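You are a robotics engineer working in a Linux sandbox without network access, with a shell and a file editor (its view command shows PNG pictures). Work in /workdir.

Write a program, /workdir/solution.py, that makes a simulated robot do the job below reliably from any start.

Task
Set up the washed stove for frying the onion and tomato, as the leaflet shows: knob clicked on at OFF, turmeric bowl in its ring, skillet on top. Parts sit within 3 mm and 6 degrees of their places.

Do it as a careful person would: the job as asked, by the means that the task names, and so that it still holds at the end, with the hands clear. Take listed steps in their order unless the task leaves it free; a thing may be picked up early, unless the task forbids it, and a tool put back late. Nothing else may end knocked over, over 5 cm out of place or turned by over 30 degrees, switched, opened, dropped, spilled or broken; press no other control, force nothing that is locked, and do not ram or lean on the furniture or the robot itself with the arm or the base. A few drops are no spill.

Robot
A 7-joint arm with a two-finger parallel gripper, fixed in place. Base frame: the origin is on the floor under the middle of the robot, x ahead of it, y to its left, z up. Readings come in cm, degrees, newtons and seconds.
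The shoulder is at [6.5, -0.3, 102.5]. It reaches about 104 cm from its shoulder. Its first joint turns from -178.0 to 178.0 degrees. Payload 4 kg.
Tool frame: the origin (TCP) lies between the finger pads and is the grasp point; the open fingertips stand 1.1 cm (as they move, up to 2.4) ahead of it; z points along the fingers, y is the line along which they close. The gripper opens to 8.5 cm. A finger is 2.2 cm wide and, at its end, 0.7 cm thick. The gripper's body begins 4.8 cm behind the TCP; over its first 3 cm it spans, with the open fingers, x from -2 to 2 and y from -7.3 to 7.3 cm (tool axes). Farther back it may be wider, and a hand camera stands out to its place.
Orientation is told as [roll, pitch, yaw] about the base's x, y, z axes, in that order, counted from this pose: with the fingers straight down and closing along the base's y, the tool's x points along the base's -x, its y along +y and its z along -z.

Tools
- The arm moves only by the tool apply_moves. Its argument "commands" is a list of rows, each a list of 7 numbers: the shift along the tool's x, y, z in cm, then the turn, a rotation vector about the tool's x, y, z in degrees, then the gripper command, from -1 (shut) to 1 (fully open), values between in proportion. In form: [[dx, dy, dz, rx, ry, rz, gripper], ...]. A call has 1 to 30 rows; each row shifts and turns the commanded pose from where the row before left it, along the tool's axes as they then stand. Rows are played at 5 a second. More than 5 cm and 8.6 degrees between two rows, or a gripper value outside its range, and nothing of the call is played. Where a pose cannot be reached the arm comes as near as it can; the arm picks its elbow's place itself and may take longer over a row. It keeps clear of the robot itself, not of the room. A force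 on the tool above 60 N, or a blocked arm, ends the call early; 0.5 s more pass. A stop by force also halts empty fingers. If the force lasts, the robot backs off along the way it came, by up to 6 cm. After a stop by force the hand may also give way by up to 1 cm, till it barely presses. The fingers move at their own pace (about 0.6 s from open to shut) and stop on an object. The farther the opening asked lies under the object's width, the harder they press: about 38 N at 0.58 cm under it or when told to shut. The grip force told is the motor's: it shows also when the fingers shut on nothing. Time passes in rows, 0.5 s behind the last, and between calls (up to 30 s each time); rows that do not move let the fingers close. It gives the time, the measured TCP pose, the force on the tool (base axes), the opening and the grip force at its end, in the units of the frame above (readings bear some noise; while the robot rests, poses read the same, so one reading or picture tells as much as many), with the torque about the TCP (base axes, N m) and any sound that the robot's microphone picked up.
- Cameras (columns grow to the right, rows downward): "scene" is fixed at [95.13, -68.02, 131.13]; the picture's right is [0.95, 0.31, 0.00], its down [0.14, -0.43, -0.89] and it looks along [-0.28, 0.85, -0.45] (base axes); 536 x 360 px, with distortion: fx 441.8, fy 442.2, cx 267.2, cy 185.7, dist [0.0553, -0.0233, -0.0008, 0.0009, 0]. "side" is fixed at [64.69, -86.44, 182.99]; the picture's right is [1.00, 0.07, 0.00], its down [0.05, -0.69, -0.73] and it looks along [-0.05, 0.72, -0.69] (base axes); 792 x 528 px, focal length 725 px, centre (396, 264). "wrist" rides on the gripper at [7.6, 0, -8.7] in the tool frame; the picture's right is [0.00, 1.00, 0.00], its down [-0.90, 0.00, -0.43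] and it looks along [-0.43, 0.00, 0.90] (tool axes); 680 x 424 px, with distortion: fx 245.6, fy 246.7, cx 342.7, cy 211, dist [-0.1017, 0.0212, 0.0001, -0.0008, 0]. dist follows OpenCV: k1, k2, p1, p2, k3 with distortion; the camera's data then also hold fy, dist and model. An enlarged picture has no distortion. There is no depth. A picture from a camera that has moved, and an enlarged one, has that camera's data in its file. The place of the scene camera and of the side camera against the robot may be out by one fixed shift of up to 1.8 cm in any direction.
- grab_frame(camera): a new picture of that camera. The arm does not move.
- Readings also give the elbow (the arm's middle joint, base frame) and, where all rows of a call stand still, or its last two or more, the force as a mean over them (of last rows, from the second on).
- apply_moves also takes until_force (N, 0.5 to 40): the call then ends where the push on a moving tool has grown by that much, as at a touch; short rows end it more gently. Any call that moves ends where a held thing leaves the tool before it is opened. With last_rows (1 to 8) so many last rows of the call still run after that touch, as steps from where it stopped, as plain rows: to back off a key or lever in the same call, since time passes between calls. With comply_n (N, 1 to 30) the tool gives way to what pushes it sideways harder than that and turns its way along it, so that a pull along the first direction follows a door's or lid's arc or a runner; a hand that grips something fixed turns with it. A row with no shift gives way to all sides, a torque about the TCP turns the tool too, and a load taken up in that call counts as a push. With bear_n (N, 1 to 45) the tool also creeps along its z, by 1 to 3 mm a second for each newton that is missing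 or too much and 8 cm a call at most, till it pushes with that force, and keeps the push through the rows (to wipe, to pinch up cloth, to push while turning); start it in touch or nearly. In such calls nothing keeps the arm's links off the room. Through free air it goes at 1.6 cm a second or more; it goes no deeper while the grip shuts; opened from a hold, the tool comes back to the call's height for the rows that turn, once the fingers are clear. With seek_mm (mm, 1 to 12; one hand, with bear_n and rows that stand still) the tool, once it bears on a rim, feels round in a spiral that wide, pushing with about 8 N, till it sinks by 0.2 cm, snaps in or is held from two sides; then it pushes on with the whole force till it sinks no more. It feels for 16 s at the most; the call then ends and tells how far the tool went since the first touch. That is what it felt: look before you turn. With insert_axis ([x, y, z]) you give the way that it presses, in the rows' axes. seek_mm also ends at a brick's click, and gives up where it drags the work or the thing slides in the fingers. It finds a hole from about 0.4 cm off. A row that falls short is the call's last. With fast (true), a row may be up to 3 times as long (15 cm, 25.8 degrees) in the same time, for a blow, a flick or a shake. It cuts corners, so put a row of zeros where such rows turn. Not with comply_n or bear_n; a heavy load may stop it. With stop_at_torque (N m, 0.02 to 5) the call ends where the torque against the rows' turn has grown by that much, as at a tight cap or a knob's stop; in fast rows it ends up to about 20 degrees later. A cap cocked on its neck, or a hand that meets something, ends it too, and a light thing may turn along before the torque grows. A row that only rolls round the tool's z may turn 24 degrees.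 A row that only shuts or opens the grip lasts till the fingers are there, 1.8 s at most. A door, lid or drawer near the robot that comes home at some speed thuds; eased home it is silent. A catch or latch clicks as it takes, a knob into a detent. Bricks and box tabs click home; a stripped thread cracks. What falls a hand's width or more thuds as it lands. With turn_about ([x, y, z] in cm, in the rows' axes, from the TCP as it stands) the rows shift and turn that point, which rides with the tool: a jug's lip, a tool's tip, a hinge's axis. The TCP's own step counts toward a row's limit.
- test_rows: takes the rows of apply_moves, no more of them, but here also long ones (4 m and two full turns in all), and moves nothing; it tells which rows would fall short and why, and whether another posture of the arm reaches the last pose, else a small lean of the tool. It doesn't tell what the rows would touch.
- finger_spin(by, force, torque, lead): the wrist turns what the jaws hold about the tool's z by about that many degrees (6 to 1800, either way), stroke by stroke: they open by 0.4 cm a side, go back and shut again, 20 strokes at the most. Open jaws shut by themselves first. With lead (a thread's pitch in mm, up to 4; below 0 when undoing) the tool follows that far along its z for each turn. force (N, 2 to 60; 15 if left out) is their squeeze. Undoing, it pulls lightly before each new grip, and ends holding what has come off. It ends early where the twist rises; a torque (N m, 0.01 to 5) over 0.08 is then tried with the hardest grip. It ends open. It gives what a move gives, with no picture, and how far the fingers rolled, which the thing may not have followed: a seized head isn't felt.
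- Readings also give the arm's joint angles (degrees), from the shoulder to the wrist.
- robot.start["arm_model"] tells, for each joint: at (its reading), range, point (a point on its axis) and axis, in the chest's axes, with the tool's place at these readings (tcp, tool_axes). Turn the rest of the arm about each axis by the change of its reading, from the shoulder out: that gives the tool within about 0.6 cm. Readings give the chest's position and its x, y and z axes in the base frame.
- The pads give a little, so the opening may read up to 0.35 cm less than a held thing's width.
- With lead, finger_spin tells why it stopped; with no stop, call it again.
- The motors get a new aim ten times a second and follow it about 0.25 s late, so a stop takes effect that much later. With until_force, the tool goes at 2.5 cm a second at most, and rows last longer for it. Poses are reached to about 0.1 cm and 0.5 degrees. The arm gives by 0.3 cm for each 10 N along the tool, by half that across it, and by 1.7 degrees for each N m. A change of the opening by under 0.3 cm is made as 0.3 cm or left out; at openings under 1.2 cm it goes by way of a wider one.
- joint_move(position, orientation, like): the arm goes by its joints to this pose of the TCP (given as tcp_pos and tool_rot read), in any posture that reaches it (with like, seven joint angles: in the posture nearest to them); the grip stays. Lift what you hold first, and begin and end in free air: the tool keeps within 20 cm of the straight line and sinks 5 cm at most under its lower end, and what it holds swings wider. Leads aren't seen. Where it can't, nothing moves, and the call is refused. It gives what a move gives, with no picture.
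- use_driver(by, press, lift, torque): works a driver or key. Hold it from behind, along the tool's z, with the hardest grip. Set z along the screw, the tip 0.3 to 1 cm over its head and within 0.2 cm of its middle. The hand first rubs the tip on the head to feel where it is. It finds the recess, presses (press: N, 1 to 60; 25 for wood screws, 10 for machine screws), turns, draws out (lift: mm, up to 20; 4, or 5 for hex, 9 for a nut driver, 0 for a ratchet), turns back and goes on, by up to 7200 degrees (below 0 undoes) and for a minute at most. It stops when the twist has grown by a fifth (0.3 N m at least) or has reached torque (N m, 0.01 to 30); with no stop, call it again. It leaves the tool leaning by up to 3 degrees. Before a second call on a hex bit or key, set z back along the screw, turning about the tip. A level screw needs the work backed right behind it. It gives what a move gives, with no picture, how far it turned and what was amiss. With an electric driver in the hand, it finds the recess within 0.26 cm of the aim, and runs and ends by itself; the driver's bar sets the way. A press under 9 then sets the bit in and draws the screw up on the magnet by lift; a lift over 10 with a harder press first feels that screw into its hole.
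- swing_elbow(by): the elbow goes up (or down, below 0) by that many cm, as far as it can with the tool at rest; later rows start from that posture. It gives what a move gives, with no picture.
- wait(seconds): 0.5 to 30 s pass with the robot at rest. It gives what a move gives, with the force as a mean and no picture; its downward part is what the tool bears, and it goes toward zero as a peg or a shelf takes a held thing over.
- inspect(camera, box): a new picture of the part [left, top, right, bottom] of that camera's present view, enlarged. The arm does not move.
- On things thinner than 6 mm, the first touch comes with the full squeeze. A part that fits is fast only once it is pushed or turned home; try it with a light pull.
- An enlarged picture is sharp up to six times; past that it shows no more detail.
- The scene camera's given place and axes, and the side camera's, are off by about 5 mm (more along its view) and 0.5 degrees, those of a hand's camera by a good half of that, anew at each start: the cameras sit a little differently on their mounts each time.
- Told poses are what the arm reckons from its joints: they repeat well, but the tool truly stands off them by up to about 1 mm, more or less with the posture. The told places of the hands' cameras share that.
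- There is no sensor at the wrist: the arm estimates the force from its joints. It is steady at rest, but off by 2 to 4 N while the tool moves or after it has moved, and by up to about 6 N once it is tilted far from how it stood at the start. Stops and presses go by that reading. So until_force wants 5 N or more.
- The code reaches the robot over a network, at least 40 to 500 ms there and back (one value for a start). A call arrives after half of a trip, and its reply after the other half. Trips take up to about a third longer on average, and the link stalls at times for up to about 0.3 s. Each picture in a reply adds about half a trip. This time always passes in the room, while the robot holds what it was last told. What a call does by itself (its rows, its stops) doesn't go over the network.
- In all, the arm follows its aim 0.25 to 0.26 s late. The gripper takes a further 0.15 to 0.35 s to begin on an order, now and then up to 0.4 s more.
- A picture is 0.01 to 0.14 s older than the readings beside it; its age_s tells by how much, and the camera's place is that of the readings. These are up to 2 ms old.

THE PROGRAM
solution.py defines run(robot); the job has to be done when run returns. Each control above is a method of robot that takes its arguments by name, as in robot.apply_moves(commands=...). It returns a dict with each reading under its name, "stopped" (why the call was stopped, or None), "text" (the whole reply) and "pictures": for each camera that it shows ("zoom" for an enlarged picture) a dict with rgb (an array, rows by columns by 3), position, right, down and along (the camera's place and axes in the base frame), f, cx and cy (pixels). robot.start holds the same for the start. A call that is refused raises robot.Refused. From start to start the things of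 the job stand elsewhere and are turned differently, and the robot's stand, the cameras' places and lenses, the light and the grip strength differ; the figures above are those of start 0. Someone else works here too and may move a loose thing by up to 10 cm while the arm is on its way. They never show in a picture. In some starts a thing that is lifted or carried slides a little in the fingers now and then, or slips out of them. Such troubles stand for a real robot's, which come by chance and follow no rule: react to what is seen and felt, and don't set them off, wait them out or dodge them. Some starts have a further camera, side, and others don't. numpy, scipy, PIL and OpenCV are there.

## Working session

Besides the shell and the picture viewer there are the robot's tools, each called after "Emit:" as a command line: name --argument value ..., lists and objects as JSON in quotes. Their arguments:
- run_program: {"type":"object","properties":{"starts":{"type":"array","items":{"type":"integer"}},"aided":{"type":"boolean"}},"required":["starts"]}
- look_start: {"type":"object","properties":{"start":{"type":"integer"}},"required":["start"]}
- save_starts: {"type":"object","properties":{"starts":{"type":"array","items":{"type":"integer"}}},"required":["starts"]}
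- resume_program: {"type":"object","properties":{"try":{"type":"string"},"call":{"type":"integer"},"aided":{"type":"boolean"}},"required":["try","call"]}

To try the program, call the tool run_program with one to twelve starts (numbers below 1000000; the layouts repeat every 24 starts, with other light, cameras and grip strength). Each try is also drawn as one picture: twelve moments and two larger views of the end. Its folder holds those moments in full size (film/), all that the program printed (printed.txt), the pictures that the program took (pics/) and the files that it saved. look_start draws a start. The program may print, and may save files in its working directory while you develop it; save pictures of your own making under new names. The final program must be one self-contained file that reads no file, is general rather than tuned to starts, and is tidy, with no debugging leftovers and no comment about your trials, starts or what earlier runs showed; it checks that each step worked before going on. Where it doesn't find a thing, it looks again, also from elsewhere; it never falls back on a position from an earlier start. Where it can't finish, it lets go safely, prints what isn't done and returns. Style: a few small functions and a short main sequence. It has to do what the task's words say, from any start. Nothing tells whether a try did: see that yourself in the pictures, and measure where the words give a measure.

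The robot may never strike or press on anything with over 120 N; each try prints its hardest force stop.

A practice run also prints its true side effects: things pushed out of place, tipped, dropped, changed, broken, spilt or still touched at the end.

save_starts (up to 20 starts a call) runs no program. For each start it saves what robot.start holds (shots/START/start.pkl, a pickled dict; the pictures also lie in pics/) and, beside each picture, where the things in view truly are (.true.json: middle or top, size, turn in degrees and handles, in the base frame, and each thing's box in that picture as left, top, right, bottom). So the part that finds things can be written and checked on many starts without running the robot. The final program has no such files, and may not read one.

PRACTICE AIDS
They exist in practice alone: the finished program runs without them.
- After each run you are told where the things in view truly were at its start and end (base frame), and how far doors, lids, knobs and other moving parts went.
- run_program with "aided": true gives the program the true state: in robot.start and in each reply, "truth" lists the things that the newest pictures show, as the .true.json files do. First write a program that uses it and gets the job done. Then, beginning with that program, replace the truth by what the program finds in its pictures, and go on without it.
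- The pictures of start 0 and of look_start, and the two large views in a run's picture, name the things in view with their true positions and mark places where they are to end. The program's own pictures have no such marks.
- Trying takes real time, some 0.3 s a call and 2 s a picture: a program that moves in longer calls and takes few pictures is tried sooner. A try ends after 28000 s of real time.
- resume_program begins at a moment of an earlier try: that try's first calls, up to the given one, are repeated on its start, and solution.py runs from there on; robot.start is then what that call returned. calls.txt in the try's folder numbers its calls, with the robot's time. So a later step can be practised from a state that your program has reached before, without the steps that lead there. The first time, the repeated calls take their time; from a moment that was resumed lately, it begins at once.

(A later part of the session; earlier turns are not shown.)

```bash
cd /workdir; sed -n 420,880p solution.py
```

```text
    section=[(8.28, 0), (8.78, 0), (8.78, 1.25), (8.28, 1.25)],
    rings=[(8.78, 1.25), (8.28, 1.25), (8.28, 0.1), (8.78, 0.1)], lines=prongs(), period=90,
    patch=(8.5, 1.2, -1.15, -0.3), seat=pose(yaw=45), entry=1, guided=False, topple=60,
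    grips=[grip for turn in (0, 180) for grip in grips(0.36, 2, 6.2, 3.6, (0, 90, 180, 270), TILTS, turn=turn)])
KNOB_SECTION = [(0, 0), (1.9, 0), (1.9, 1), (1.65, 1.45), (0.55, 1.45), (0.55, 2.6), (0, 2.6)]
STRIPE = box_lines(-0.16, 0.16, 0.05, 1.57, 2.6)
RIDGE = (box_lines(-0.5, 0.5, -1.65, 1.65, 2.55)
         + [((x, y, 1.5), (x, y, 2.5)) for x in (-0.5, 0.5) for y in (-1.65, 1.65)])
KNOB = Part(
    "gas knob",
    section=KNOB_SECTION,
    rings=[(1.9, 1), (1.9, 0)], lines=STRIPE * 3, period=360,
    patch=(1.3, 1.45, -1.2, -0.4), seat=pose((*SPINDLE, 0.2)), entry=1.1, push=52,
    detail=Shape("gas knob", KNOB_SECTION, [(1.9, 1.1), (1.9, 0), (0.33, 0), (1.65, 1.45)], STRIPE * 2 + RIDGE, 360),
    grips=grips(1.1, 2, 0, 1.55, (90, 270), [0]) + grips(3.8, 2, 0, 0.3, ROUND, TILTS, -1)
    + turning_grips(3.8, 0.3, 2.6, 1.2))
BOWL = Part(
    "turmeric bowl",
    section=[(0, 0), (2.3, 0), (2.93, 2.6), (2.67, 2.6), (2.15, 0.25), (0, 0.25)],
    rings=[(2.93, 2.6), (2.67, 2.6)],
    patch=(2.8, 2.6, 0.2, -0.32), seat=pose((*BOWL_RING, 0)), entry=0.4, guided=False, topple=15,
    grips=grips(5.8, 2, 0, 1.2, ROUND, TILTS))
SKILLET = Part(
    "skillet",
    section=[(0, 0), (8.1, 0), (10, 4.1), (9.5, 4.1), (7.9, 1.5), (0, 1.5)],
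    rings=[(10, 4.1), (9.5, 4.1)], rod=((10.8, 0, 2.73), (24, 0, 4.65), 1.32), period=360,
    patch=(9.75, 4.1, -1.1, -0.15), seat=pose((0, 0, 5.5)), entry=0.3, guided=False, topple=25,
    grips=[replace(grip, cost=(heading / 50) ** 2)      # best across from the handle, which then stays in sight
           for heading in range(-130, 131, 10) for turn in (90, -90)
           for grip in grips(0.4, 1.6, 8.85, 1.85, [heading], [0], turn=turn, flare=22)])
PARTS = [DRIP_RING, HEAD, FLAME_RING, SPREADER, STAND, KNOB, BOWL, SKILLET]
SEARCH_ORDER = [SKILLET, STAND, DRIP_RING, FLAME_RING, HEAD, BOWL, KNOB, SPREADER]     # the most distinct first


# ---------------------------------------------------------------- pictures

GRID = 0.2          # cell of a plan view
TABLE = 74.0        # height of the table top


class View:
    """A picture of the hand camera; mount is how the camera sits off its told place.

    The hand is masked out, unless gap is None.
    """

    def __init__(self, picture, tool, gap, mount):
        self.lens, self.rgb, self.tool = picture, picture["rgb"].astype(np.float32), tool
        self.told = pose(picture["position"])
        axes = np.column_stack([picture["right"], picture["down"], picture["along"]])
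        self.told[:3, :3] = Rotation.from_matrix(axes).as_matrix()
        self.camera = self.told @ mount
        self.tone = cv2.GaussianBlur(16 * np.sqrt(self.rgb + 4), (0, 0), 1.0)
        self.slope = slopes(self.tone, 1.0)
        self.free = np.ones(self.rgb.shape[:2], np.float32)
        for piece in hand_pieces(gap) if gap is not None else ():
            self.hide(place(tool, piece))
        margin = 2 * int(picture["f"] / 120) + 1
        self.free = cv2.erode(self.free, np.ones((margin, margin)), borderValue=0)

    def hide(self, points):
        """Leave out of the picture what lies within the outline of these points."""
        outline = np.clip(self.project(points), -5000, 5000).astype(np.int32)
        cv2.fillConvexPoly(self.free, cv2.convexHull(outline), 0)

    def rub_out(self, shape, T):
        """Leave a known thing's edges out of the picture."""
        seen = shape.in_sight(place(inv(T), self.camera[:3, 3]))
        ends = [self.project(place(T, (shape.points + by * shape.tangents)[seen])) for by in (-0.4, 0.4)]
        lines = np.clip(np.stack(ends, 1), -5000, 5000).astype(np.int32)
        cv2.polylines(self.free, lines, False, 0, int(np.clip(0.45 * self.scale(T[:3, 3]), 1, 50)))

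    def project(self, points, camera=None):
        local = place(inv(self.camera if camera is None else camera), points)
        x, y = (np.clip(local[..., i] / np.maximum(local[..., 2], 0.1), -3, 3) for i in (0, 1))
        if "dist" in self.lens:
            (k1, k2, p1, p2, _), r2 = self.lens["dist"], x * x + y * y
            k = 1 + k1 * r2 + k2 * r2 * r2
            x, y = (x * k + 2 * p1 * x * y + p2 * (r2 + 2 * x * x),
                    y * k + 2 * p2 * x * y + p1 * (r2 + 2 * y * y))
        f = self.lens["f"]
        return np.stack([x * f + self.lens["cx"], y * self.lens.get("fy", f) + self.lens["cy"]], -1) - 0.5

    def scale(self, point):
        """Pixels per cm at a point."""
        return self.lens["f"] / max(place(inv(self.camera), point)[2], 1)

    def shows(self, points):
        """The share of some points that is in the picture, and not behind the hand."""
        return sample(self.free, self.project(points)[None]).mean()

    def promise(self, shape, poses, blur):
        """For each of many poses, how well the picture's edges near the shape's run along with them."""
        scale = self.scale(poses[0, :3, 3])
        slope = self.slope * self.free
        slope = cv2.GaussianBlur(np.dstack([slope.real, slope.imag]), (0, 0), max(blur * scale, 0.5))
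        seen = np.flatnonzero(shape.in_sight(place(inv(poses[0]), self.camera[:3, 3])))
        seen = seen[::1 + len(seen) // 120]
        pixels, ahead = (self.project(place(poses, shape.points[seen] + by * shape.tangents[seen])) for by in (0, 0.01))
        along = np.exp(-2j * np.angle((ahead - pixels) @ (1, 1j)))
        return -(sample(slope, pixels) @ (1, 1j) * along).real.mean(1)

    def hued(self, part, table_tint):
        """How nearly each pixel has the part's colour."""
        return self.free * alike(tint(cv2.GaussianBlur(self.rgb, (0, 0), 1.5)) - table_tint, part)

    def edges(self, shape, T, window):
        """Look across the shape's edges, up to window to either side, for the picture's edges.

        Gives the indices of the edge points in sight, the pixels found for them, the
        directions looked in, and whether an edge running the right way was found.
        """
        points, tangents = place(T, shape.points), shape.tangents @ T[:3, :3].T
        pixels = self.project(points)
        seen = np.flatnonzero((sample(self.free, pixels[None])[0] > 0.5)
                              & shape.in_sight(place(inv(T), self.camera[:3, 3])))
        if not len(seen):
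            return seen, np.zeros((0, 2)), np.zeros((0, 2)), np.zeros(0, bool)
        pixels = pixels[seen]
        along = self.project(points[seen] + 0.01 * tangents[seen]) - pixels
        along /= norm(along, axis=1, keepdims=True) + 1e-9
        across = along[:, ::-1] * (1, -1)
        reach = max(1.5, window * self.scale(T[:3, 3]))
        offsets = np.arange(-np.ceil(reach) - 1, np.ceil(reach) + 1.1, 0.5)
        line = pixels[:, None] + across[:, None] * offsets[:, None]
        strips = np.array([sample(self.tone, line + k * along[:, None]) for k in (-2, 0, 2)])
        rise = norm(strips.mean(0)[:, 2:] - strips.mean(0)[:, :-2], axis=2)
        drift = norm(strips[2] - strips[0], axis=2)[:, 1:-1] / 4
        before, here, after, offsets = rise[:, :-2], rise[:, 1:-1], rise[:, 2:], offsets[2:-2]
        peaks = (here >= before) & (here > after) & (here > 1.2 + 2 * drift[:, 1:-1])
        best = np.argmax(peaks * np.sqrt(here) * np.exp(-(offsets / reach) ** 2), axis=1)
        a, b, c, found = (m[np.arange(len(best)), best] for m in (before, here, after, peaks))
        offset = offsets[best] + np.clip(0.25 * (a - c) / np.minimum(a - 2 * b + c, -1e-6), -0.25, 0.25)
        return seen, pixels + across * offset[:, None], across, found & (abs(offset) <= reach)


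def slopes(image, soft):
    """The direction of an image's slopes as doubled angles; near 1 in size where they are well over soft."""
    dy, dx = np.gradient(image, axis=(0, 1))
    slope = ((dx + 1j * dy) ** 2).mean(2)
    return slope / (abs(slope) + soft ** 2)


def sample(image, pixels):
    pixels = pixels.astype(np.float32)
    return cv2.remap(image, pixels[..., 0], pixels[..., 1], cv2.INTER_LINEAR)


def misfit(view, shape, T, match, camera=None):
    """How far, in cm, the shape's edges lie from the picture's edges matched with them."""
    seen, pixels, across, found = match
    gaps = ((view.project(place(T, shape.points[seen]), camera) - pixels) * across).sum(1)
    return gaps[found] / view.scale(T[:3, 3])


def solve(errors, slack, start, window):
    """The values, within about slack of zero, that make the errors least; outliers count little."""
    def weighed(x):
        e = errors(x * slack) / (0.3 * window)
        return np.r_[np.sign(e) * np.sqrt(np.log1p(e * e)) * 0.5, x]
    return slack * least_squares(weighed, start / slack, method="lm", max_nfev=12 * (len(slack) + 1)).x


def fit(view, shape, T, slack, windows=(0.4, 0.25, 0.15, 0.1, 0.06, 0.06)):
    """Refine a shape's pose; slack says how freely it shifts and turns in its own axes."""
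    slack, step = np.maximum(slack, 1e-4), np.zeros(6)
    for window in windows:
        match = view.edges(shape, T @ nudge(step), window)
        step = solve(lambda s: misfit(view, shape, T @ nudge(s), match), slack, step, window)
    return T @ nudge(step)


def support(view, shape, T):
    """How many of the shape's edge points the picture bears out."""
    return view.edges(shape, T, 0.06)[3].sum()


def agreement(view, shape, T, window=0.06):
    """The share of the shape's edge points in sight that the picture bears out."""
    found = view.edges(shape, T, window)[3]
    return found.sum() / max(len(found), 0.25 * shape.count)


def promise(views, shape, poses, blur):
    return np.mean([view.promise(shape, poses, blur) for view in views], axis=0)


def search(views, shape, T, spread, pivot):
    """The most promising pose of a shape that may be shifted from T, and turned about a pivot, by up to the spread."""
    steps, random = np.zeros((1, 6)), np.random.default_rng(0)
    for stage, blur in enumerate((0.2, 0.12, 0.08, 0.05, 0.03)):
        tries = steps[random.integers(len(steps), size=2500)] + random.uniform(-1, 1, (2500, 6)) * 0.45 ** stage
        steps = np.vstack([steps, tries])
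        poses = pivot @ nudge(steps * spread) @ inv(pivot) @ T
        best = np.argsort(0.01 * (steps ** 2).sum(1) - promise(views, shape, poses, blur))[:20]
        steps = steps[best]
    return poses[best[0]]


def locate(view, shape, T, *spreads, pivot=None, doubt=0):
    """Fit a shape that may be off T by up to a spread: shifts and turns in the axes of the pivot, or its own.

    Of several fits, the one that the picture bears out at most points wins, less doubt for each point in sight.
    """
    slack = np.minimum(spreads[0], (0.3, 0.3, 0.2, 2, 2, 3 * bool(shape.period)))
    guesses = [search([view], shape, T, spread, T if pivot is None else pivot) for spread in spreads]
    if shape.period:
        guesses.insert(0, guesses[0] @ pose(yaw=-angles(inv(T) @ guesses[0])[0]))
    fits = [fit(view, shape, T, slack)] + [fit(view, shape, start, slack, (0.15, 0.1, 0.06, 0.06)) for start in guesses]
    found = [view.edges(shape, there, 0.06)[3] for there in fits]
    return fits[np.argmax([(edges / 1.02 ** min(rank, 2) - doubt).sum() for rank, edges in enumerate(found)])]


def locate_level(view, shape, T):
    """Fit a shape that stands level near T, at T's height."""
    T = locate(view, shape.round, T, (0.8, 0.8, 0, 0, 0, 0))
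    return locate(view, shape, T, (0.15, 0.15, 0, 0, 0, shape.period / 2)) if shape.period else T


def locate_resting(view, shape, T):
    """Fit a shape that was last seen at T, and may lie cocked on something."""
    turn = 12 * bool(shape.period)
    level = locate(view, shape, T, (0.8, 0.8, 0.12, 0.5, 0.5, turn))
    if agreement(view, shape, level) > 0.75:
        return level
    cocked = locate(view, shape, shifted(T, (0, 0, 0.4)), (1.5, 1.5, 1.2, 18, 18, turn))
    return cocked if support(view, shape, cocked) > 1.15 * support(view, shape, level) else level


def scatter(T, reach):
    """A pose shifted to each point of a level grid within reach."""
    x, y = np.mgrid[-reach:reach:0.5, -reach:reach:0.5]
    return nudge(np.c_[x.ravel(), y.ravel(), np.zeros((x.size, 4))][np.hypot(x, y).ravel() < reach]) @ T


def ranked(stacks, score):
    """The best pose of each of some stacks of poses, the very best first."""
    best = [max(zip(score(poses), poses), key=lambda pair: pair[0]) for poses in stacks]
    return [T for _, T in sorted(best, key=lambda pair: -pair[0])]


def fallen(views, part, ground, table_tint, spot, reach, coarse=1):
    """Poses in which a part may have come to rest within reach of a spot, any way up; the likeliest first."""
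    step, stacks = coarse * min(15, 40 / part.radius), []
    for lean in np.linspace(0, part.topple, 1 + round(part.topple / step)):
        for yaw in np.linspace(0, 360, 1 + int(360 * np.sin(np.radians(lean)) / step), endpoint=False):
            stacks.append(scatter(pose(spot, yaw, (0, lean)) @ pose(-part.middle), reach))
            stacks[-1][:, 2, 3] -= ground.room(stacks[-1], part.hull)[0]
    hues = [view.hued(part, table_tint) for view in views]
    return ranked(stacks, lambda poses: promise(views, part.detail.round, poses, 0.2 * coarse ** 0.5) + np.mean(
        [sample(hue, view.project(place(poses, part.body))).mean(1) for view, hue in zip(views, hues)], axis=0))


def matches(views, shape, T):
    """For each of the shape's edge points in sight in some views, whether its view bears it out."""
    return np.concatenate([view.edges(shape, T, 0.08)[3] for view in views])


def borne_out(views, shape, T):
    """The share of the shape's edge points that several views bear out."""
    found = matches(views, shape, T)
    return found.sum() / max(len(found), 1.2 * shape.count)


def locate_fallen(views, part, guesses):
    """Refine the first few unlike guesses in several views; gives the best."""
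    shape, unlike, fits = part.detail, [], []
    for T in guesses:
        if len(unlike) < 6 and all(leaning(inv(T) @ other) > 80 / part.radius for other in unlike):
            unlike.append(T)
    for T in unlike:
        T = search(views, shape.round, T, (0.7, 0.7, 0.7, 12, 12, 0), T @ pose(part.middle))
        if part.period:
            spins = np.linspace(0, part.period, 45)
            T = max((T @ pose(yaw=yaw) for yaw in spins), key=lambda T: matches(views, shape, T).sum())
            T = search(views, shape, T, (0.2, 0.2, 0.2, 3, 3, spins[1]), T)
        fits.append(T)
    return max(fits, key=lambda T: (matches(views, shape, T) - 0.6).sum())


def tint(rgb):
    """Brightness and warmth of colours."""
    logs = np.log(rgb + 3)
    return np.stack([logs.mean(-1), logs[..., 0] - logs[..., 2]], -1)


def alike(tints, shape):
    """How nearly some tints, taken against the table's, are the shape's."""
    apart = (np.minimum(tints, (0.25, 0.9)) - shape.patch[2:]) / (0.45, 0.22)
    return np.exp(-0.5 * (apart ** 2).sum(-1))


class Plan:
    """A view laid on the table's plane, round the point under the camera; for finding things anywhere in it."""

    def __init__(self, view, table_tint):
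        self.view, self.eye = view, view.camera[:3, 3]
        x, y = np.meshgrid(*[np.arange(-250, 251) * GRID] * 2)
        self.cells = np.stack([x + self.eye[0], y + self.eye[1], 0 * x + TABLE], -1)
        pixels = view.project(self.cells)
        blur = max(0.7, 0.6 * GRID * view.lens["f"] / (self.eye[2] - TABLE))
        rgb, free = sample(cv2.GaussianBlur(view.rgb, (0, 0), blur), pixels), sample(view.free, pixels)
        self.slope = free * slopes(np.log(rgb + 10), 0.03)
        self.tint = tint(rgb) - table_tint

    def round_each(self, image, radius, height, turns):
        """For each cell, the mean of an image along a level circle about it, as the camera sees that."""
        zoom = (self.eye[2] - TABLE) / (self.eye[2] - height)
        cells = int(radius * zoom / GRID) + 3
        z = np.arange(-cells, cells + 1) + 1j * np.arange(-cells, cells + 1)[:, None]
        ring = np.exp(-(abs(z) - radius * zoom / GRID) ** 2 / 0.6)
        means = fftconvolve(image, ring / ring.sum() * np.exp(-1j * turns * np.angle(z)), "same").real
        return cv2.warpAffine(means, cv2.getRotationMatrix2D((250, 250), 0, 1 / zoom), means.shape)

    def rub_out(self, shape, T):
        """Keep a known thing's edges from being taken for another's."""
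        rays = place(T, shape.points) - self.eye
        for cell in rays[:, :2] / rays[:, 2:] * (TABLE - self.eye[2]) / GRID + 250:
            column, row = np.clip(np.round(cell), 2, 498).astype(int)
            self.slope[row - 2:row + 3, column - 2:column + 3] = 0

    def likely(self, shape, height, where=1):
        """The likeliest few places for a shape standing at this height, each with its score."""
        score = where * np.mean([self.round_each(self.slope, r, height + z, 2) for r, z in shape.round.rings[:3]], 0)
        if shape.patch:
            score = score * self.round_each(alike(self.tint, shape), shape.patch[0], height + shape.patch[1], 0)
        for _ in range(3):
            row, column = np.unravel_index(np.argmax(score), score.shape)
            yield score[row, column], pose([*self.cells[row, column, :2], height])
            cv2.circle(score, (int(column), int(row)), int(1.5 / GRID), 0, -1)


def calibrate(views, hand, stove):
    """The camera's mount and the stove's pose that fit all views of the stove and one of the fingers."""
    slack = np.r_[[0.25] * 6, 1, 1, 1, 0.02, 0.02, 2, [0.01] * 3 * len(views)]
    own = [fit(view, STOVE, stove, (1, 1, 0.5, 0.4, 0.4, 1), (0.7, 0.5, 0.3, 0.2, 0.1)) for view in views]
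    matches = [view.edges(STOVE, T, 0.08) for view, T in zip(views, own)]

    def stove_errors(x):
        cameras = [shifted(view.told @ nudge(x[:6]), by) for view, by in zip(views, x[12:].reshape(-1, 3))]
        return np.concatenate([misfit(view, STOVE, stove @ nudge(x[6:12]), match, camera)
                               for view, match, camera in zip(views, matches, cameras)])

    x = solve(stove_errors, slack, np.zeros(len(slack)), 0.4)
    hand.camera = hand.told @ nudge(x[:6])
    near = [hand.tool @ pose(np.subtract(cell, (3, 2, 1)) / 9) for cell in np.ndindex(7, 5, 3)]
    fingers = max(near, key=lambda T: agreement(hand, FINGERS, T, 0.08))
    match = hand.edges(FINGERS, fit(hand, FINGERS, fingers, (0.5, 0.5, 0.5, 0, 0, 0), (0.1, 0.06)), 0.06)
    for window in (0.4, 0.1):
        x = solve(lambda x: np.r_[stove_errors(x), misfit(hand, FINGERS, hand.tool, match, hand.told @ nudge(x[:6]))],
                  slack, x, window)
    return nudge(x[:6]), stove @ nudge(x[6:12])


# ---------------------------------------------------------------- planning

SAG = 0.15          # how far a carried part may sink, for each cm away from the fingers


def on_stove(points):
    """Which points, in the stove's frame, lie over its top."""
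    return (abs(points[..., 0]) < 13) & (abs(points[..., 1] + 3.5) < 15)


class Ground:
    """The height of whatever stands on the table; the room behind the stove is left to the leaflet."""

    def __init__(self, stove, places):
        self.frame = inv(stove)
        y, x = np.mgrid[-80:80:GRID, -80:80:GRID]
        top = np.where(on_stove(np.stack([x, y], -1)), 0, -8.0)
        top = np.where((x > -31) & (x < 23) & (y > 15), np.minimum(1.6 * (y - 15) - 6, 19), top)
        top[np.hypot(x - SPINDLE[0], y - SPINDLE[1]) < 0.6] = 1.4
        for shape, T in [(STOVE, stove), *places.items()]:
            points = place(self.frame @ T, shape.cloud)
            np.maximum.at(top, self.cells(points), points[:, 2])
        discs = [cv2.getStructuringElement(cv2.MORPH_ELLIPSE, (size, size)) for size in (3, 15)]
        self.tight, self.roomy = (cv2.dilate(top, disc) for disc in discs)

    @staticmethod
    def cells(points):
        cells = np.clip((points[..., :2] + 80) / GRID + 0.5, 0, 160 / GRID - 1).astype(int)
        return cells[..., 1], cells[..., 0]

    def room(self, T, cloud):
        """How high the lowest points of a cloud at T are: over the ground, and over the ground nearby."""
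        points = place(self.frame @ T, cloud)
        cells = self.cells(points)
        return [(points[..., 2] - top[cells]).min(-1) for top in (self.tight, self.roomy)]


def strain(arm, ground, part, T):
    """For each of a part's grips, how awkward it is with the part at T; infinite if it can't be done."""
    tools = T @ part.tools
    stretch = np.maximum(arm.stretch(tools), arm.stretch(shifted(tools, (0, 0, part.entry + 1.5))))
    roll, bend, turn = np.abs(arm.wrist_joints(tools))
    able = (stretch < REACH) & (stretch > 33) & (roll < 70) & (bend > 15) & (bend < BEND) & (turn < 145)
    able[able] = ground.room(tools[able], WRIST_CLOUD)[1] > 0.5
    over, near = ground.room(T, part.hands[able])
    cost = np.full(len(tools), np.inf)
    cost[able] = np.where(over > -0.1, np.clip(-2 * near, 0, 4), np.inf)
    return cost + (roll / 60) ** 2 + (turn / 90) ** 2 + (15 / bend) ** 2 + np.maximum(stretch - REACH + 1.5, 0)


def strains(arm, ground, part, poses):
    return np.reshape([strain(arm, ground, part, T) for T in poses], (-1, len(part.grips)))


def resting_places(arm, ground, part, stove, T, attitude=np.eye(4)):
    """Free level places where a part may be put down, in this attitude, for a new grip."""
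    inward = (arm.shoulder - T[:3, 3]) * (1, 1, 0)
    near = place(inv(stove), T[:3, 3] + np.outer((0, 4, 8), inward / norm(inward)))
    spots = [(x, y, -8) for x, y, _ in near if y > -15] + [(x, y, -8) for x in (-23, -32, -41) for y in (-12, -2)]
    if part.radius < 3:
        spots.append((0, -13.5, 0))
    foot = np.vstack([part.cloud[::7], part.hull])
    poses = [stove @ pose(spot, yaw) @ attitude for spot in spots for yaw in range(0, int(part.period or 360), 15)]
    return [there for there in poses if ground.room(there, foot)[1] > -0.1]


def resting_costs(arm, ground, part, stove, T):
    """Poses in which a toppled part may be put down, and for each grip the cost of going on from each."""
    rests, costs = [], np.zeros((0, len(part.grips)))
    for leans, height in (([0], part.middle[2]), ([90, -90], part.radius), ([180], part.middle[2])):
        poses = [there for lean in leans for there in resting_places(
            arm, ground, part, stove, T, pose((0, 0, height), lean=(0, lean)) @ pose(-part.middle))]
        here = strains(arm, ground, part, poses)
        if rests:
            onward = (here + costs.min(0)).min(1) + [30 + 5 * (there[2, 3] > stove[2, 3]) for there in poses]
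            here = here + onward[:, None]
        rests, costs = rests + poses, np.vstack([costs, here])
    return rests, costs


def turn_up(arm, ground, part, stove, T):
    """The grip and place that bring a toppled part upright, or else to where fewer moves can.

    If no grip across it is free, it is taken as if it stood about upright, only to get it into the open.
    """
    rests, costs = resting_costs(arm, ground, part, stove, T)
    narrow = [np.inf if grip.width < part.radius else 0 for grip in part.grips]
    across = [pose(yaw=np.degrees(np.arctan2(T[2, 1], T[2, 0])) + yaw) for yaw in ROUND]
    anyhow = [inv(T) @ pose(place(T, part.middle), lean=lean[:2]) @ pose(-part.middle)
              for lean in np.vstack([circle(5, 0, 4), circle(20, 0, 12)])]
    for spins, play in ((across, Grip.play), (anyhow, part.radius)):
        total = strains(arm, ground, part, [T @ spin for spin in spins])[:, None] + costs + narrow
        if np.isfinite(total).any():
            spin, rest, grip = np.unravel_index(np.argmin(total), total.shape)
            grip = replace(part.grips[grip], tool=spins[spin] @ part.tools[grip], play=play)
            return grip, rests[rest] @ inv(spins[spin]), False
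    return None


def choose(arm, ground, part, stove, T, failed=()):
    """The grip for a part at T, where to take it, and whether that is its seat; None if there is no way.

    Grips that have failed are less welcome.
    """
    if part.radius < 3 and leaning(T) > 30:
        return turn_up(arm, ground, part, stove, T)
    own = np.array([grip.cost + 2 * failed.count(grip) for grip in part.grips])
```

```bash
cd /workdir; sed -n 880,1323p solution.py
```

```text
    own = np.array([grip.cost + 2 * failed.count(grip) for grip in part.grips])
    final = [0 if grip.final else np.inf for grip in part.grips]
    take = strain(arm, ground, part, T) + own
    seats = [stove @ part.seat @ pose(yaw=yaw) for yaw in np.arange(0, 360, part.period or 15)]
    seat = strains(arm, ground, part, seats) + final
    best, grip = np.unravel_index(np.argmin(take + seat), seat.shape)
    cost, way = take[grip] + seat[best, grip], (part.grips[grip], seats[best], True)
    if cost > 12:
        for there in resting_places(arm, ground, part, stove, T):
            rest = strain(arm, ground, part, there)
            total = 10 + (take + rest).min() + (rest + own + seat).min() + 4 * (there[2, 3] < stove[2, 3] - 1)
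            if total < cost:
                cost, way = total, (part.grips[np.argmin(take + rest)], there, False)
    return way if cost < np.inf else None


def stairs(arm, ground, part, held, corners):
    """Goals that take a held part past some corners, low down and stepping up only before what is in the way.

    Also gives a measure of how far, and for how long, the part could fall on that way.
    """
    body = np.vstack([part.cloud[::5], part.hull])
    sagged = body - np.outer(norm(place(held, body), axis=1), (0, 0, SAG))
    load = np.vstack([place(held, np.vstack([body, sagged])), hand_cloud(arm.gap), WRIST_CLOUD])
    goals, height, risk = [], arm.tool[2, 3], 0
    for a, b in zip(corners, corners[1:]):
        count = 2 + int(max(norm((b - a)[:2]), norm((b - a)[3:]) / 5))
        way = [tool_on(course * (1, 1, 0, 1, 1, 1)) for course in np.linspace(a, b, count)]
        needed = [1.3 - ground.room(tool, load)[1] for tool in way]
        for i, tool in enumerate(way):
            if max(needed[i:i + 3]) > height + 0.3:
                goals += [shifted(tool, (0, 0, height))] * (i > 0)
                height = max(needed[i:i + 5])
                goals.append(shifted(tool, (0, 0, height)))
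            foot = (ground.frame @ shifted(tool, (0, 0, height)) @ held)[:3, 3]
            risk += (foot[2] + 8 * (not on_stove(foot))) ** 2 + 2
        goals.append(shifted(way[-1], (0, 0, height)))
    goals[-1][2, 3] = max(height, corners[-1][2])
    return [arm.drawn_in(goal) for goal in goals], risk


# ---------------------------------------------------------------- looking

LOOKOUTS = [(32, 0), (-34, -4), (0, -20), (-40, 6), (30, -14), (-30, -16), (48, -6), (-52, -6), (0, 4)]
SLIDES = [(0.8, 0.3, 0.8, 10, 15, 10),      # how a part may move in the fingers: in any way,
          (0.4, 0.1, 0.4, 1, 12, 1),        # round the closing line,
          (0.3, 0.3, 0.6, 7, 2, 2)]         # or giving across the pads


def camera_pose(point, distance, heading, slant=0):
    """The tool pose whose camera looks at a point from a distance, slanting towards the heading."""
    tool = pose(yaw=heading, lean=(0, -CAMERA_LEAN - slant)) @ DOWN
    return shifted(tool, point - place(tool @ CAMERA, (0, 0, distance)))


class Scene:
    """What the hand camera has found: its own mount, the stove, and where each part was last seen."""

    def __init__(self, arm):
        self.arm, self.mount, self.stove, self.table_tint = arm, np.eye(4), None, 0
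        self.places, self.seated, self.upset, self.failed_grips = {}, [], None, []
        self.whole = View(arm.robot.start["pictures"]["wrist"], arm.tool, None, self.mount)
        self.camera = inv(arm.tool) @ self.whole.told

    def look(self, points, margin=1.0, hand=False):
        """A picture, enlarged to show the points and a margin round them; the hand is masked unless wanted."""
        arm, size = self.arm, np.array(self.whole.free.shape[::-1])
        around = np.reshape(points, (-1, 1, 3)) + margin * np.r_[circle(1, 0, 12), circle(0.6, 0.8, 6)]
        pixels = np.clip(self.whole.project(around.reshape(-1, 3), arm.tool @ self.camera @ self.mount), 0, size)
        half = size / 2 * max(*np.ptp(pixels, axis=0) / size, 1 / 6)
        middle = np.clip((pixels.min(0) + pixels.max(0)) / 2, half, size - half)
        if half[0] > 0.45 * size[0]:
            reply = arm.robot.grab_frame(camera="wrist")
        else:
            reply = arm.robot.inspect(camera="wrist", box=np.r_[middle - half, middle + half].astype(int).tolist())
        return View(*reply["pictures"].values(), arm.tool, None if hand else arm.gap, self.mount)

    def aim(self, point, distance, turn=0, slant=0):
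        """Point the camera at a point, turned against the stove; from higher if the hand would not be clear."""
        tool = self.arm.drawn_in(camera_pose(point, distance, angles(self.stove)[0] + 90 + turn, slant))
        lack = 2 - self.ground().room(tool, np.vstack([hand_cloud(OPEN), WRIST_CLOUD]))[1]
        self.arm.travel(self.arm.drawn_in(shifted(tool, (0, 0, max(lack, 0)))))

    def find_stove(self):
        """Look round for the stove, beginning where the room's camera points."""
        arm, room = self.arm, self.arm.robot.start["pictures"]["scene"]
        middle = room["position"] + np.multiply(room["along"], (TABLE + 8 - room["position"][2]) / room["along"][2])
        for bearing in arm.bearing(middle) + np.array([0, 30, -30, 60, -60]):
            arm.unfold(bearing)
            view = self.look([*arm.tool[:2, 3], TABLE], 45)
            for _, T in Plan(view, 0).likely(STOVE, TABLE + 8):
                self.stove = locate_level(view, STOVE, T)
                if agreement(view, STOVE, self.stove) > 0.5 and self.measure_stove():
                    return True
        return False

    def measure_stove(self):
        """View the stove from several sides, to learn its exact place and the camera's mount."""
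        views = []
        for spot, distance, turn, slant in (((0, -12), 36, 0, 0), ((7, -8), 27, 70, -20), ((-7, -8), 26, -100, -20),
                                            ((0, -9), 28, -10, -40), ((3, -10), 24, 0, -15)):
            self.aim(place(self.stove, (*spot, 0)), distance, turn, slant)
            views.append(self.look(place(self.stove, STOVE.points)))
        hand = self.look(place(self.arm.tool, FINGERS.points), hand=True)
        mount, self.stove = calibrate(views, hand, self.stove)
        self.mount = mount
        for view in views:
            view.camera = view.told @ mount
        beside = views[0].project(place(self.stove, [[(x, y, -8) for x in (-22, -19, 19, 22) for y in range(-14, 10)]]))
        self.table_tint = tint(np.median(sample(views[0].rgb, beside)[sample(views[0].free, beside) > 0.5], axis=0))
        return np.median([agreement(view, STOVE, self.stove) for view in views]) > 0.6

    def survey(self, spot, wanted=None):
        """Look down on a spot and note the loose parts round it; gives those that were seen."""
        self.aim(np.r_[spot[:2], TABLE] - 5 * self.stove[:3, 1], 37)
        view = self.look([*spot[:2], TABLE], 24)
        plan, seen = Plan(view, self.table_tint), []
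        for shape in (STOVE, *self.seated):
            plan.rub_out(shape, self.places.get(shape, self.stove))
        cells = place(inv(self.stove), plan.cells)
        levels = ((self.stove[2, 3], on_stove(cells)),
                  (self.stove[2, 3] - 8, ~on_stove(cells) & (abs(cells[..., 1] + 8) < 36)))
        for part in (part for part in SEARCH_ORDER if part not in self.seated):
            likely = sorted((c for level in levels for c in plan.likely(part, *level)), key=lambda c: -c[0])
            guesses = [T for score, T in likely[:3] if score > 0.25]
            if part in self.places and self.places[part][2, 3] > TABLE + 4:
                guesses.insert(0, self.places[part])
            if any(self.confirm(view, part, T, part is wanted) for T in guesses):
                plan.rub_out(part, self.places[part])
                seen.append(part)
        return seen

    def confirm(self, view, part, T, wanted):
        """Note the part's place if it lies near T; unless it is known there and not wanted, look closer first."""
        T = locate_loose(view, part, T)
        if not recognised(view, part, T, 0.5):
            return False
        if wanted or norm((T - self.places.get(part, pose()))[:3, 3]) > 0.8:
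            view = self.look(place(T, part.points), 1.5)
            T = locate_loose(view, part, T)
            if not recognised(view, part, T):
                return False
            self.places[part] = T
        return True

    def look_round(self, point, reach, distance, sides):
        """Pictures of what is within reach of a point, from above and from one or two sides."""
        views = []
        for turn, slant in ((0, 0), (70, -35), (-70, -35))[:1 + sides]:
            self.aim(point, distance, turn, slant)
            views.append(self.look(point, reach))
        return views

    def leave_only(self, part, views):
        """Take out of some views what might be mistaken for the part."""
        for other, T in [(STOVE, self.stove), *self.places.items()]:
            for view in views * (other is not part):
                view.rub_out(other, T)
                if other.radius < 3 and other not in self.seated:
                    view.hide(place(T, other.hull))
        return views

    def hiding_places(self, part, ground, spot):
        """Where a fallen part may be: at the spot itself, or where something round it looks most like the part."""
        yield spot
        views = self.leave_only(part, self.look_round(spot, 16, 32, 1))
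        for _ in range(3):
            middle = place(fallen(views, part, ground, self.table_tint, spot, 16, coarse=3)[0], part.middle)
            yield middle
            for view in views:
                view.hide(middle + circle(min(part.radius, 2), 0, 12))

    def rummage(self, part, spot):
        """Look round a spot for a part that may lie any way up; True if it is found."""
        ground, best = Ground(self.stove, {other: self.places[other] for other in self.seated}), 0.55
        spot = spot - (0, 0, ground.room(pose(spot), np.zeros((1, 3)))[0] - part.middle[2] - 0.5)
        for middle in self.hiding_places(part, ground, spot):
            views = self.look_round(middle, part.radius + 2, part.radius + 22, 2)
            for view in views * bool(middle[2] < self.stove[2, 3] - 2):     # the stove may stand in the way
                view.hide(place(self.stove, [corner for corner, _ in TOP]))
            T = locate_fallen(views, part, fallen(views, part, ground, self.table_tint, middle, 2 + part.radius / 5))
            plain = borne_out(views, part.detail, T)
            share = max(borne_out(self.leave_only(part, views), part.detail, T), plain - 0.15)
            if share > best:
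                best, self.places[part] = share, T
            if best > 0.68:
                break
        return best > 0.55

    def find(self, part, attempt):
        """Look for a part where it was last seen, then elsewhere; for one that may have toppled, from the side too."""
        spots = np.roll([place(self.stove, (*spot, 0)) for spot in LOOKOUTS], -attempt, axis=0)
        if part in self.places:
            aside = 4 * min(attempt, 1) * np.array([np.cos(2 * attempt), np.sin(2 * attempt), 0])
            spots = [self.places[part][:3, 3] + aside, *spots]
        for i, spot in enumerate(spots):
            seen = part in self.survey(spot, part)
            if part is self.upset and (part.topple > 90 if seen else i == 0):
                seen = self.rummage(part, place(self.places[part], part.middle))
            if seen:
                return True
        return any(self.rummage(part, spot) for spot in spots)

    def ground(self, without=None):
        return Ground(self.stove, {part: T for part, T in self.places.items() if part is not without})

    def in_hand(self, part, held):
        """The part's pose in the tool frame, which was last held; None if it is no longer there."""
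        arm = self.arm
        if not grips_something(arm):
            return None
        view = self.look(place(arm.tool @ held, part.points))
        T = locate(view, part, arm.tool @ held, *SLIDES, pivot=arm.tool, doubt=0.5)
        return inv(arm.tool) @ T if agreement(view, part, T) > 0.4 else held

    def see_stove(self, part, T):
        """The stove's pose as it looks from here, past a part at T; if it has been moved, that is noted."""
        view = self.look(place(self.stove, STOVE.points))
        for other in self.seated:
            view.hide(place(self.places[other], other.round.cloud))
        view.hide(place(T, part.round.cloud))
        seen = fit(view, STOVE, self.stove, (0.1, 0.1, 0.05, 0.1, 0.1, 0.2), (0.25, 0.15, 0.1, 0.06))
        share, shift = agreement(view, STOVE, seen), (seen - self.stove)[:3, 3] * (1, 1, 0)
        if share < 0.4:
            stacks = [scatter(self.stove @ pose(yaw=yaw), 11) for yaw in range(-20, 21, 2)]
            moved = ranked(stacks, lambda poses: view.promise(STOVE, poses, 0.3))[0]
            moved = locate(view, STOVE, moved, (0.5, 0.5, 0, 0, 0, 2))
            if agreement(view, STOVE, moved) > max(0.5, 1.5 * share):
                seen = self.note_stove(moved)
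        elif share > 0.75 and norm(shift) > 0.22 and not grips_something(self.arm):
            self.note_stove(shifted(self.stove, shift))
        return seen

    def note_stove(self, T):
        """Note that the stove has moved to T, with what is seated on it."""
        self.places |= {part: T @ inv(self.stove) @ self.places[part] for part in self.seated}
        self.stove = T
        return T

    def offset(self, part):
        """How the part lies off its seat, seen from close by together with the stove; None if it isn't seen there."""
        seat = self.stove @ part.seat
        self.aim(place(seat, (0, 0, part.height)), 18 + 1.4 * part.radius, slant=3 * part.radius - 30)
        seat = self.see_stove(part, seat) @ part.seat
        view = self.look(place(seat, part.points), 1.5)
        T = locate_resting(view, part, seat)
        if not recognised(view, part, T):
            self.upset = part
            return None
        self.places[part] = self.stove @ part.seat @ inv(seat) @ T
        return step_of(inv(seat) @ T)


def locate_loose(view, part, T):
    """Fit a part that lies near T, turned in any way; on the stove it need not be level."""
    T = locate_level(view, part, T)
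    return locate_resting(view, part, T) if T[2, 3] > TABLE + 4 else T


def recognised(view, part, T, share=0.7):
    """Whether the picture shows most of the part at T, and bears out this share of its edges."""
    return view.shows(place(T, part.points)) > 0.7 and agreement(view, part, T) > share


def is_home(off, part, strict):
    """Whether a part that lies so much off its seat may stay there."""
    shift, turn = (0.2, 2.5) if strict and not part.guided else (0.27, 4.5)
    return norm(off[:2]) < shift and off[2] < 0.3 and norm(off[3:5]) < 3.5 and abs(off[5]) < turn


def grips_something(arm):
    return arm.grip == -1 and arm.gap > 0.08


# ---------------------------------------------------------------- handling

def backed(tool, by):
    return tool @ pose((0, 0, -by))


def pick(arm, scene, part, grip):
    """Grip the part; gives its pose in the tool frame, or None if that failed."""
    T = scene.places[part]
    if not arm.travel(backed(T @ grip.tool, 4), grip.opening):
        return None
    view = scene.look(place(T, part.points), 1.5)
    T = locate_resting(view, part, T)
    if agreement(view, part, T) < (0.5 if part is scene.upset else 0.68):
        return None
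    scene.places[part], tool = T, T @ grip.tool
    arm.move(backed(tool, 2.5), speed=8)
    arm.settle(backed(tool, 2.5))
    if arm.move(tool, speed=2.5, touch=10):
        arm.jaws(0)
        if grips_something(arm) and abs(arm.gap + 0.1 - grip.width) < grip.play:
            return inv(arm.tool) @ T
    scene.failed_grips.append(grip)
    let_go(arm, grip.opening)
    return None


def carry(arm, ground, part, held, target):
    """Bring the part to above the target, by the way on which it would fall least far."""
    a, b = arm.course(arm.tool), arm.course(shifted(target @ inv(held), (0, 0, part.entry + 1.2)))
    aside = np.r_[b[1] - a[1], a[0] - b[0], 0, 0, 0, 0]
    corners = [a + share * (b - a) + by * aside for share in (0.3, 0.6) for by in (0.15, -0.15, 0.3, -0.3, 0.45, -0.45)]
    ways = [(a, b)] + [(a, corner, b) for corner in corners if -14 < place(ground.frame, corner[:3])[1] < 4
                       and np.allclose(arm.drawn_in(tool_on(corner)), tool_on(corner))]
    goals, _ = min((stairs(arm, ground, part, held, way) for way in ways), key=lambda found: found[1])
    return arm.move(*goals, speed=9)


def line_up(arm, scene, part, held, target):
    """Hold the part just over the target; gives its pose in the tool frame, or None if it is lost."""
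    for lift in (1.2, 0.6, 0.3):
        held = scene.in_hand(part, held)
        if held is None:
            break
        above = shifted(target @ inv(held), (0, 0, part.entry + lift))
        sideways = norm((arm.tool @ held - target)[:2, 3])
        if not arm.move(above, speed=5):
            return None
        arm.settle(above)
        if lift < 1 and sideways < 0.1:
            break
    return held


def put(arm, part, held, target, final):
    """Lower the part onto the target, and work it home if that is its seat; True if it went all the way."""
    def height():
        return (arm.tool @ held - target)[2, 3] - max(part.drop, 0)

    arm.snapped = False
    arm.move(shifted(target @ inv(held), (0, 0, part.drop)), speed=0.8, touch=7)
    if final and height() > 0.4:
        arm.bear_down()
    if final and height() > 0.4:
        arm.bear_down(seek_mm=3)
    if final and part.push and height() < 0.6:
        arm.press(part.push)
    return height() < 0.5 and (arm.snapped or not (final and part.push))


def set_down(arm):
    """Lower whatever is still in the fingers till it rests."""
    if grips_something(arm) and arm.reply["ft_force"][2] < 4:
        arm.move(shifted(arm.tool, (0, 0, TABLE + 1 - arm.tool[2, 3])), speed=2, touch=7)


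def let_go(arm, gap):
    """Open the fingers to this gap and draw them out along themselves."""
    arm.jaws(gap)
    arm.move(arm.drawn_in(backed(arm.tool, 4)), speed=6)


def deliver(arm, scene, part, held, target, final):
    """Put the held part on the target, lifting it for another go if it sticks.

    Gives its last known pose in the tool frame, and whether it went all the way.
    """
    for attempt in range(3 if final else 1):
        stove = scene.stove
        if attempt:
            arm.move(shifted(arm.tool, (0, 0, part.entry + 0.5)), speed=4)
        if final:
            scene.see_stove(part, arm.tool @ held)
        target = scene.stove @ inv(stove) @ target
        if scene.stove is not stove and not carry(arm, scene.ground(without=part), part, held, target):
            break
        lined_up = line_up(arm, scene, part, held, target)
        if lined_up is None:
            break
        held = lined_up
        if put(arm, part, held, target, final):
            return held, True
    return held, False


def bring(arm, scene, part, lead):
    """Take the part to its seat, aiming off by lead, or to where it can be gripped better; True if to its seat."""
    ground = scene.ground(without=part)
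    way = choose(arm, ground, part, scene.stove, scene.places[part], scene.failed_grips)
    grip, target, final = way or (None,) * 3
    held = grip and pick(arm, scene, part, grip)
    if held is None:
        return False
    target = shifted(target, final * scene.stove[:3, :2] @ lead)
    home = carry(arm, ground, part, held, target)
    if home:
        held, home = deliver(arm, scene, part, held, target, final)
    if not home:
        print(f"The {part.name}", "did not go all the way." if grips_something(arm) else "slipped out of the fingers.")
        scene.upset = part
        set_down(arm)
    T = arm.tool @ held
    scene.places[part] = T if grips_something(arm) else shifted(T, (0, 0, -ground.room(T, part.cloud)[0]))
    let_go(arm, min(grip.opening, grip.width + 1.6))
    return home and final


def set_part(arm, scene, part):
    """Bring one part to its seat, allowing for how earlier goes missed; True once it is seen to be there."""
    lead, misses = np.zeros(2), 0
    for attempt in range(14):
        if not scene.find(part, attempt):
            return False
        off = scene.offset(part) if bring(arm, scene, part, lead) else None
        if off is None:
            continue
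        if is_home(off, part, strict=misses < 3):
            scene.seated.append(part)
            return True
        if misses and off[2] < 0.3 and not part.guided:
            lead = np.clip(lead - 0.6 * off[:2], -0.2, 0.2)
        misses += 1
    return False


def set_up(arm, scene):
    """Find the stove and the parts, and set the parts in the leaflet's order for as long as that works."""
    if not scene.find_stove():
        return
    for spot in LOOKOUTS:
        if len(scene.places) < len(PARTS):
            scene.survey(place(scene.stove, (*spot, 0)))
    for part in PARTS:
        if not set_part(arm, scene, part):
            return


def run(robot):
    arm = Arm(robot)
    scene = Scene(arm)
    try:
        set_up(arm, scene)
    except robot.Refused as refusal:
        print("The robot refused a call:", refusal)
    if grips_something(arm):
        set_down(arm)
        let_go(arm, arm.gap + 1.5)
    arm.travel(arm.drawn_in(shifted(arm.tool, (0, 0, 10))))
    left = [part.name for part in PARTS if part not in scene.seated]
    print("Not in place: " + ", ".join(left) if left else "The stove is set up.")
```

```bash
cd /workdir; cat dev/chk.py | head -60; ls runs/042_start180; for d in runs/041_* runs/042_*; do echo "== $d: $(tr '\n' '|' < $d/printed.txt | cut -c1-400)"; done
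```

```text
import sys,numpy as np
# line: start stove(x y yaw) drip(x y z) head ring spreader stand(x y z yaw) bowl(x y z) skillet(x y z yaw) knob(x y z yaw)
w=lambda a,p=360:(a+p/2)%p-p/2
for l in sys.stdin:
    v=list(map(float,l.split()))
    if not v: continue
    n,sx,sy,a=v[:4]; v=v[4:]; c,s=np.cos(np.radians(a)),np.sin(np.radians(a)); R=np.array([[c,-s],[s,c]]); O=np.array([sx,sy])+R@(0,2.4)
    o=f'{int(n)}:'; worst=0
    for name,k,t,z,per in (('drip',3,(0,0),82.7,0),('head',3,(0,0),82.4,0),('ring',3,(0,0),84.4,0),('spr',3,(0,0),85.4,0),('stand',4,(0,0),84.7,90),('bowl',3,(-8.2,-13.95),83.3,0),('skil',4,(0,0),90.3,360),('knob',4,(8.2,-14.3),83.5,360)):
        p,v=v[:k],v[k:]; q=np.array(p[:2])
        if name=='skil': q=q-7.25*np.array([np.cos(np.radians(p[3])),np.sin(np.radians(p[3]))])
        d=10*np.linalg.norm(R.T@(q-O)-t); worst=max(worst,d)
        o+=f' {name} {d:.1f}'+(f'/{w(p[3]-a,per):+.0f}°' if per else '')+('' if abs(p[2]-z)<.11 else ' Z!')
    print(o,f'| worst {worst:.1f} mm')
calls.txt
film
film.png
pics
printed.txt
solution.py
== runs/041_start168: The stove is set up.|
== runs/041_start169: The stove is set up.|
== runs/041_start170: The stove is set up.|
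== runs/041_start171: The stove is set up.|
== runs/041_start172: The flame ring slipped out of the fingers.|The flame spreader slipped out of the fingers.|The stove is set up.|
== runs/041_start173: The flame spreader slipped out of the fingers.|The pronged stand slipped out of the fingers.|The stove is set up.|
== runs/041_start174: The stove is set up.|
== runs/041_start175: The stove is set up.|
== runs/041_start176: The flame ring slipped out of the fingers.|The gas knob slipped out of the fingers.|The gas knob slipped out of the fingers.|The stove is set up.|
== runs/041_start177: The stove is set up.|
== runs/041_start178: The stove is set up.|
== runs/041_start179: The stove is set up.|
== runs/042_start180: The skillet slipped out of the fingers.|The stove is set up.|
== runs/042_start181: The flame ring slipped out of the fingers.|The stove is set up.|
== runs/042_start182: The pronged stand slipped out of the fingers.|The stove is set up.|
== runs/042_start183: The stove is set up.|
== runs/042_start184: The stove is set up.|
== runs/042_start185: The stove is set up.|
== runs/042_start186: The stove is set up.|
== runs/042_start187: The stove is set up.|
== runs/042_start188: The pronged stand slipped out of the fingers.|The stove is set up.|
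== runs/042_start189: The stove is set up.|
== runs/042_start190: The stove is set up.|
== runs/042_start191: The pronged stand slipped out of the fingers.|The stove is set up.|
```

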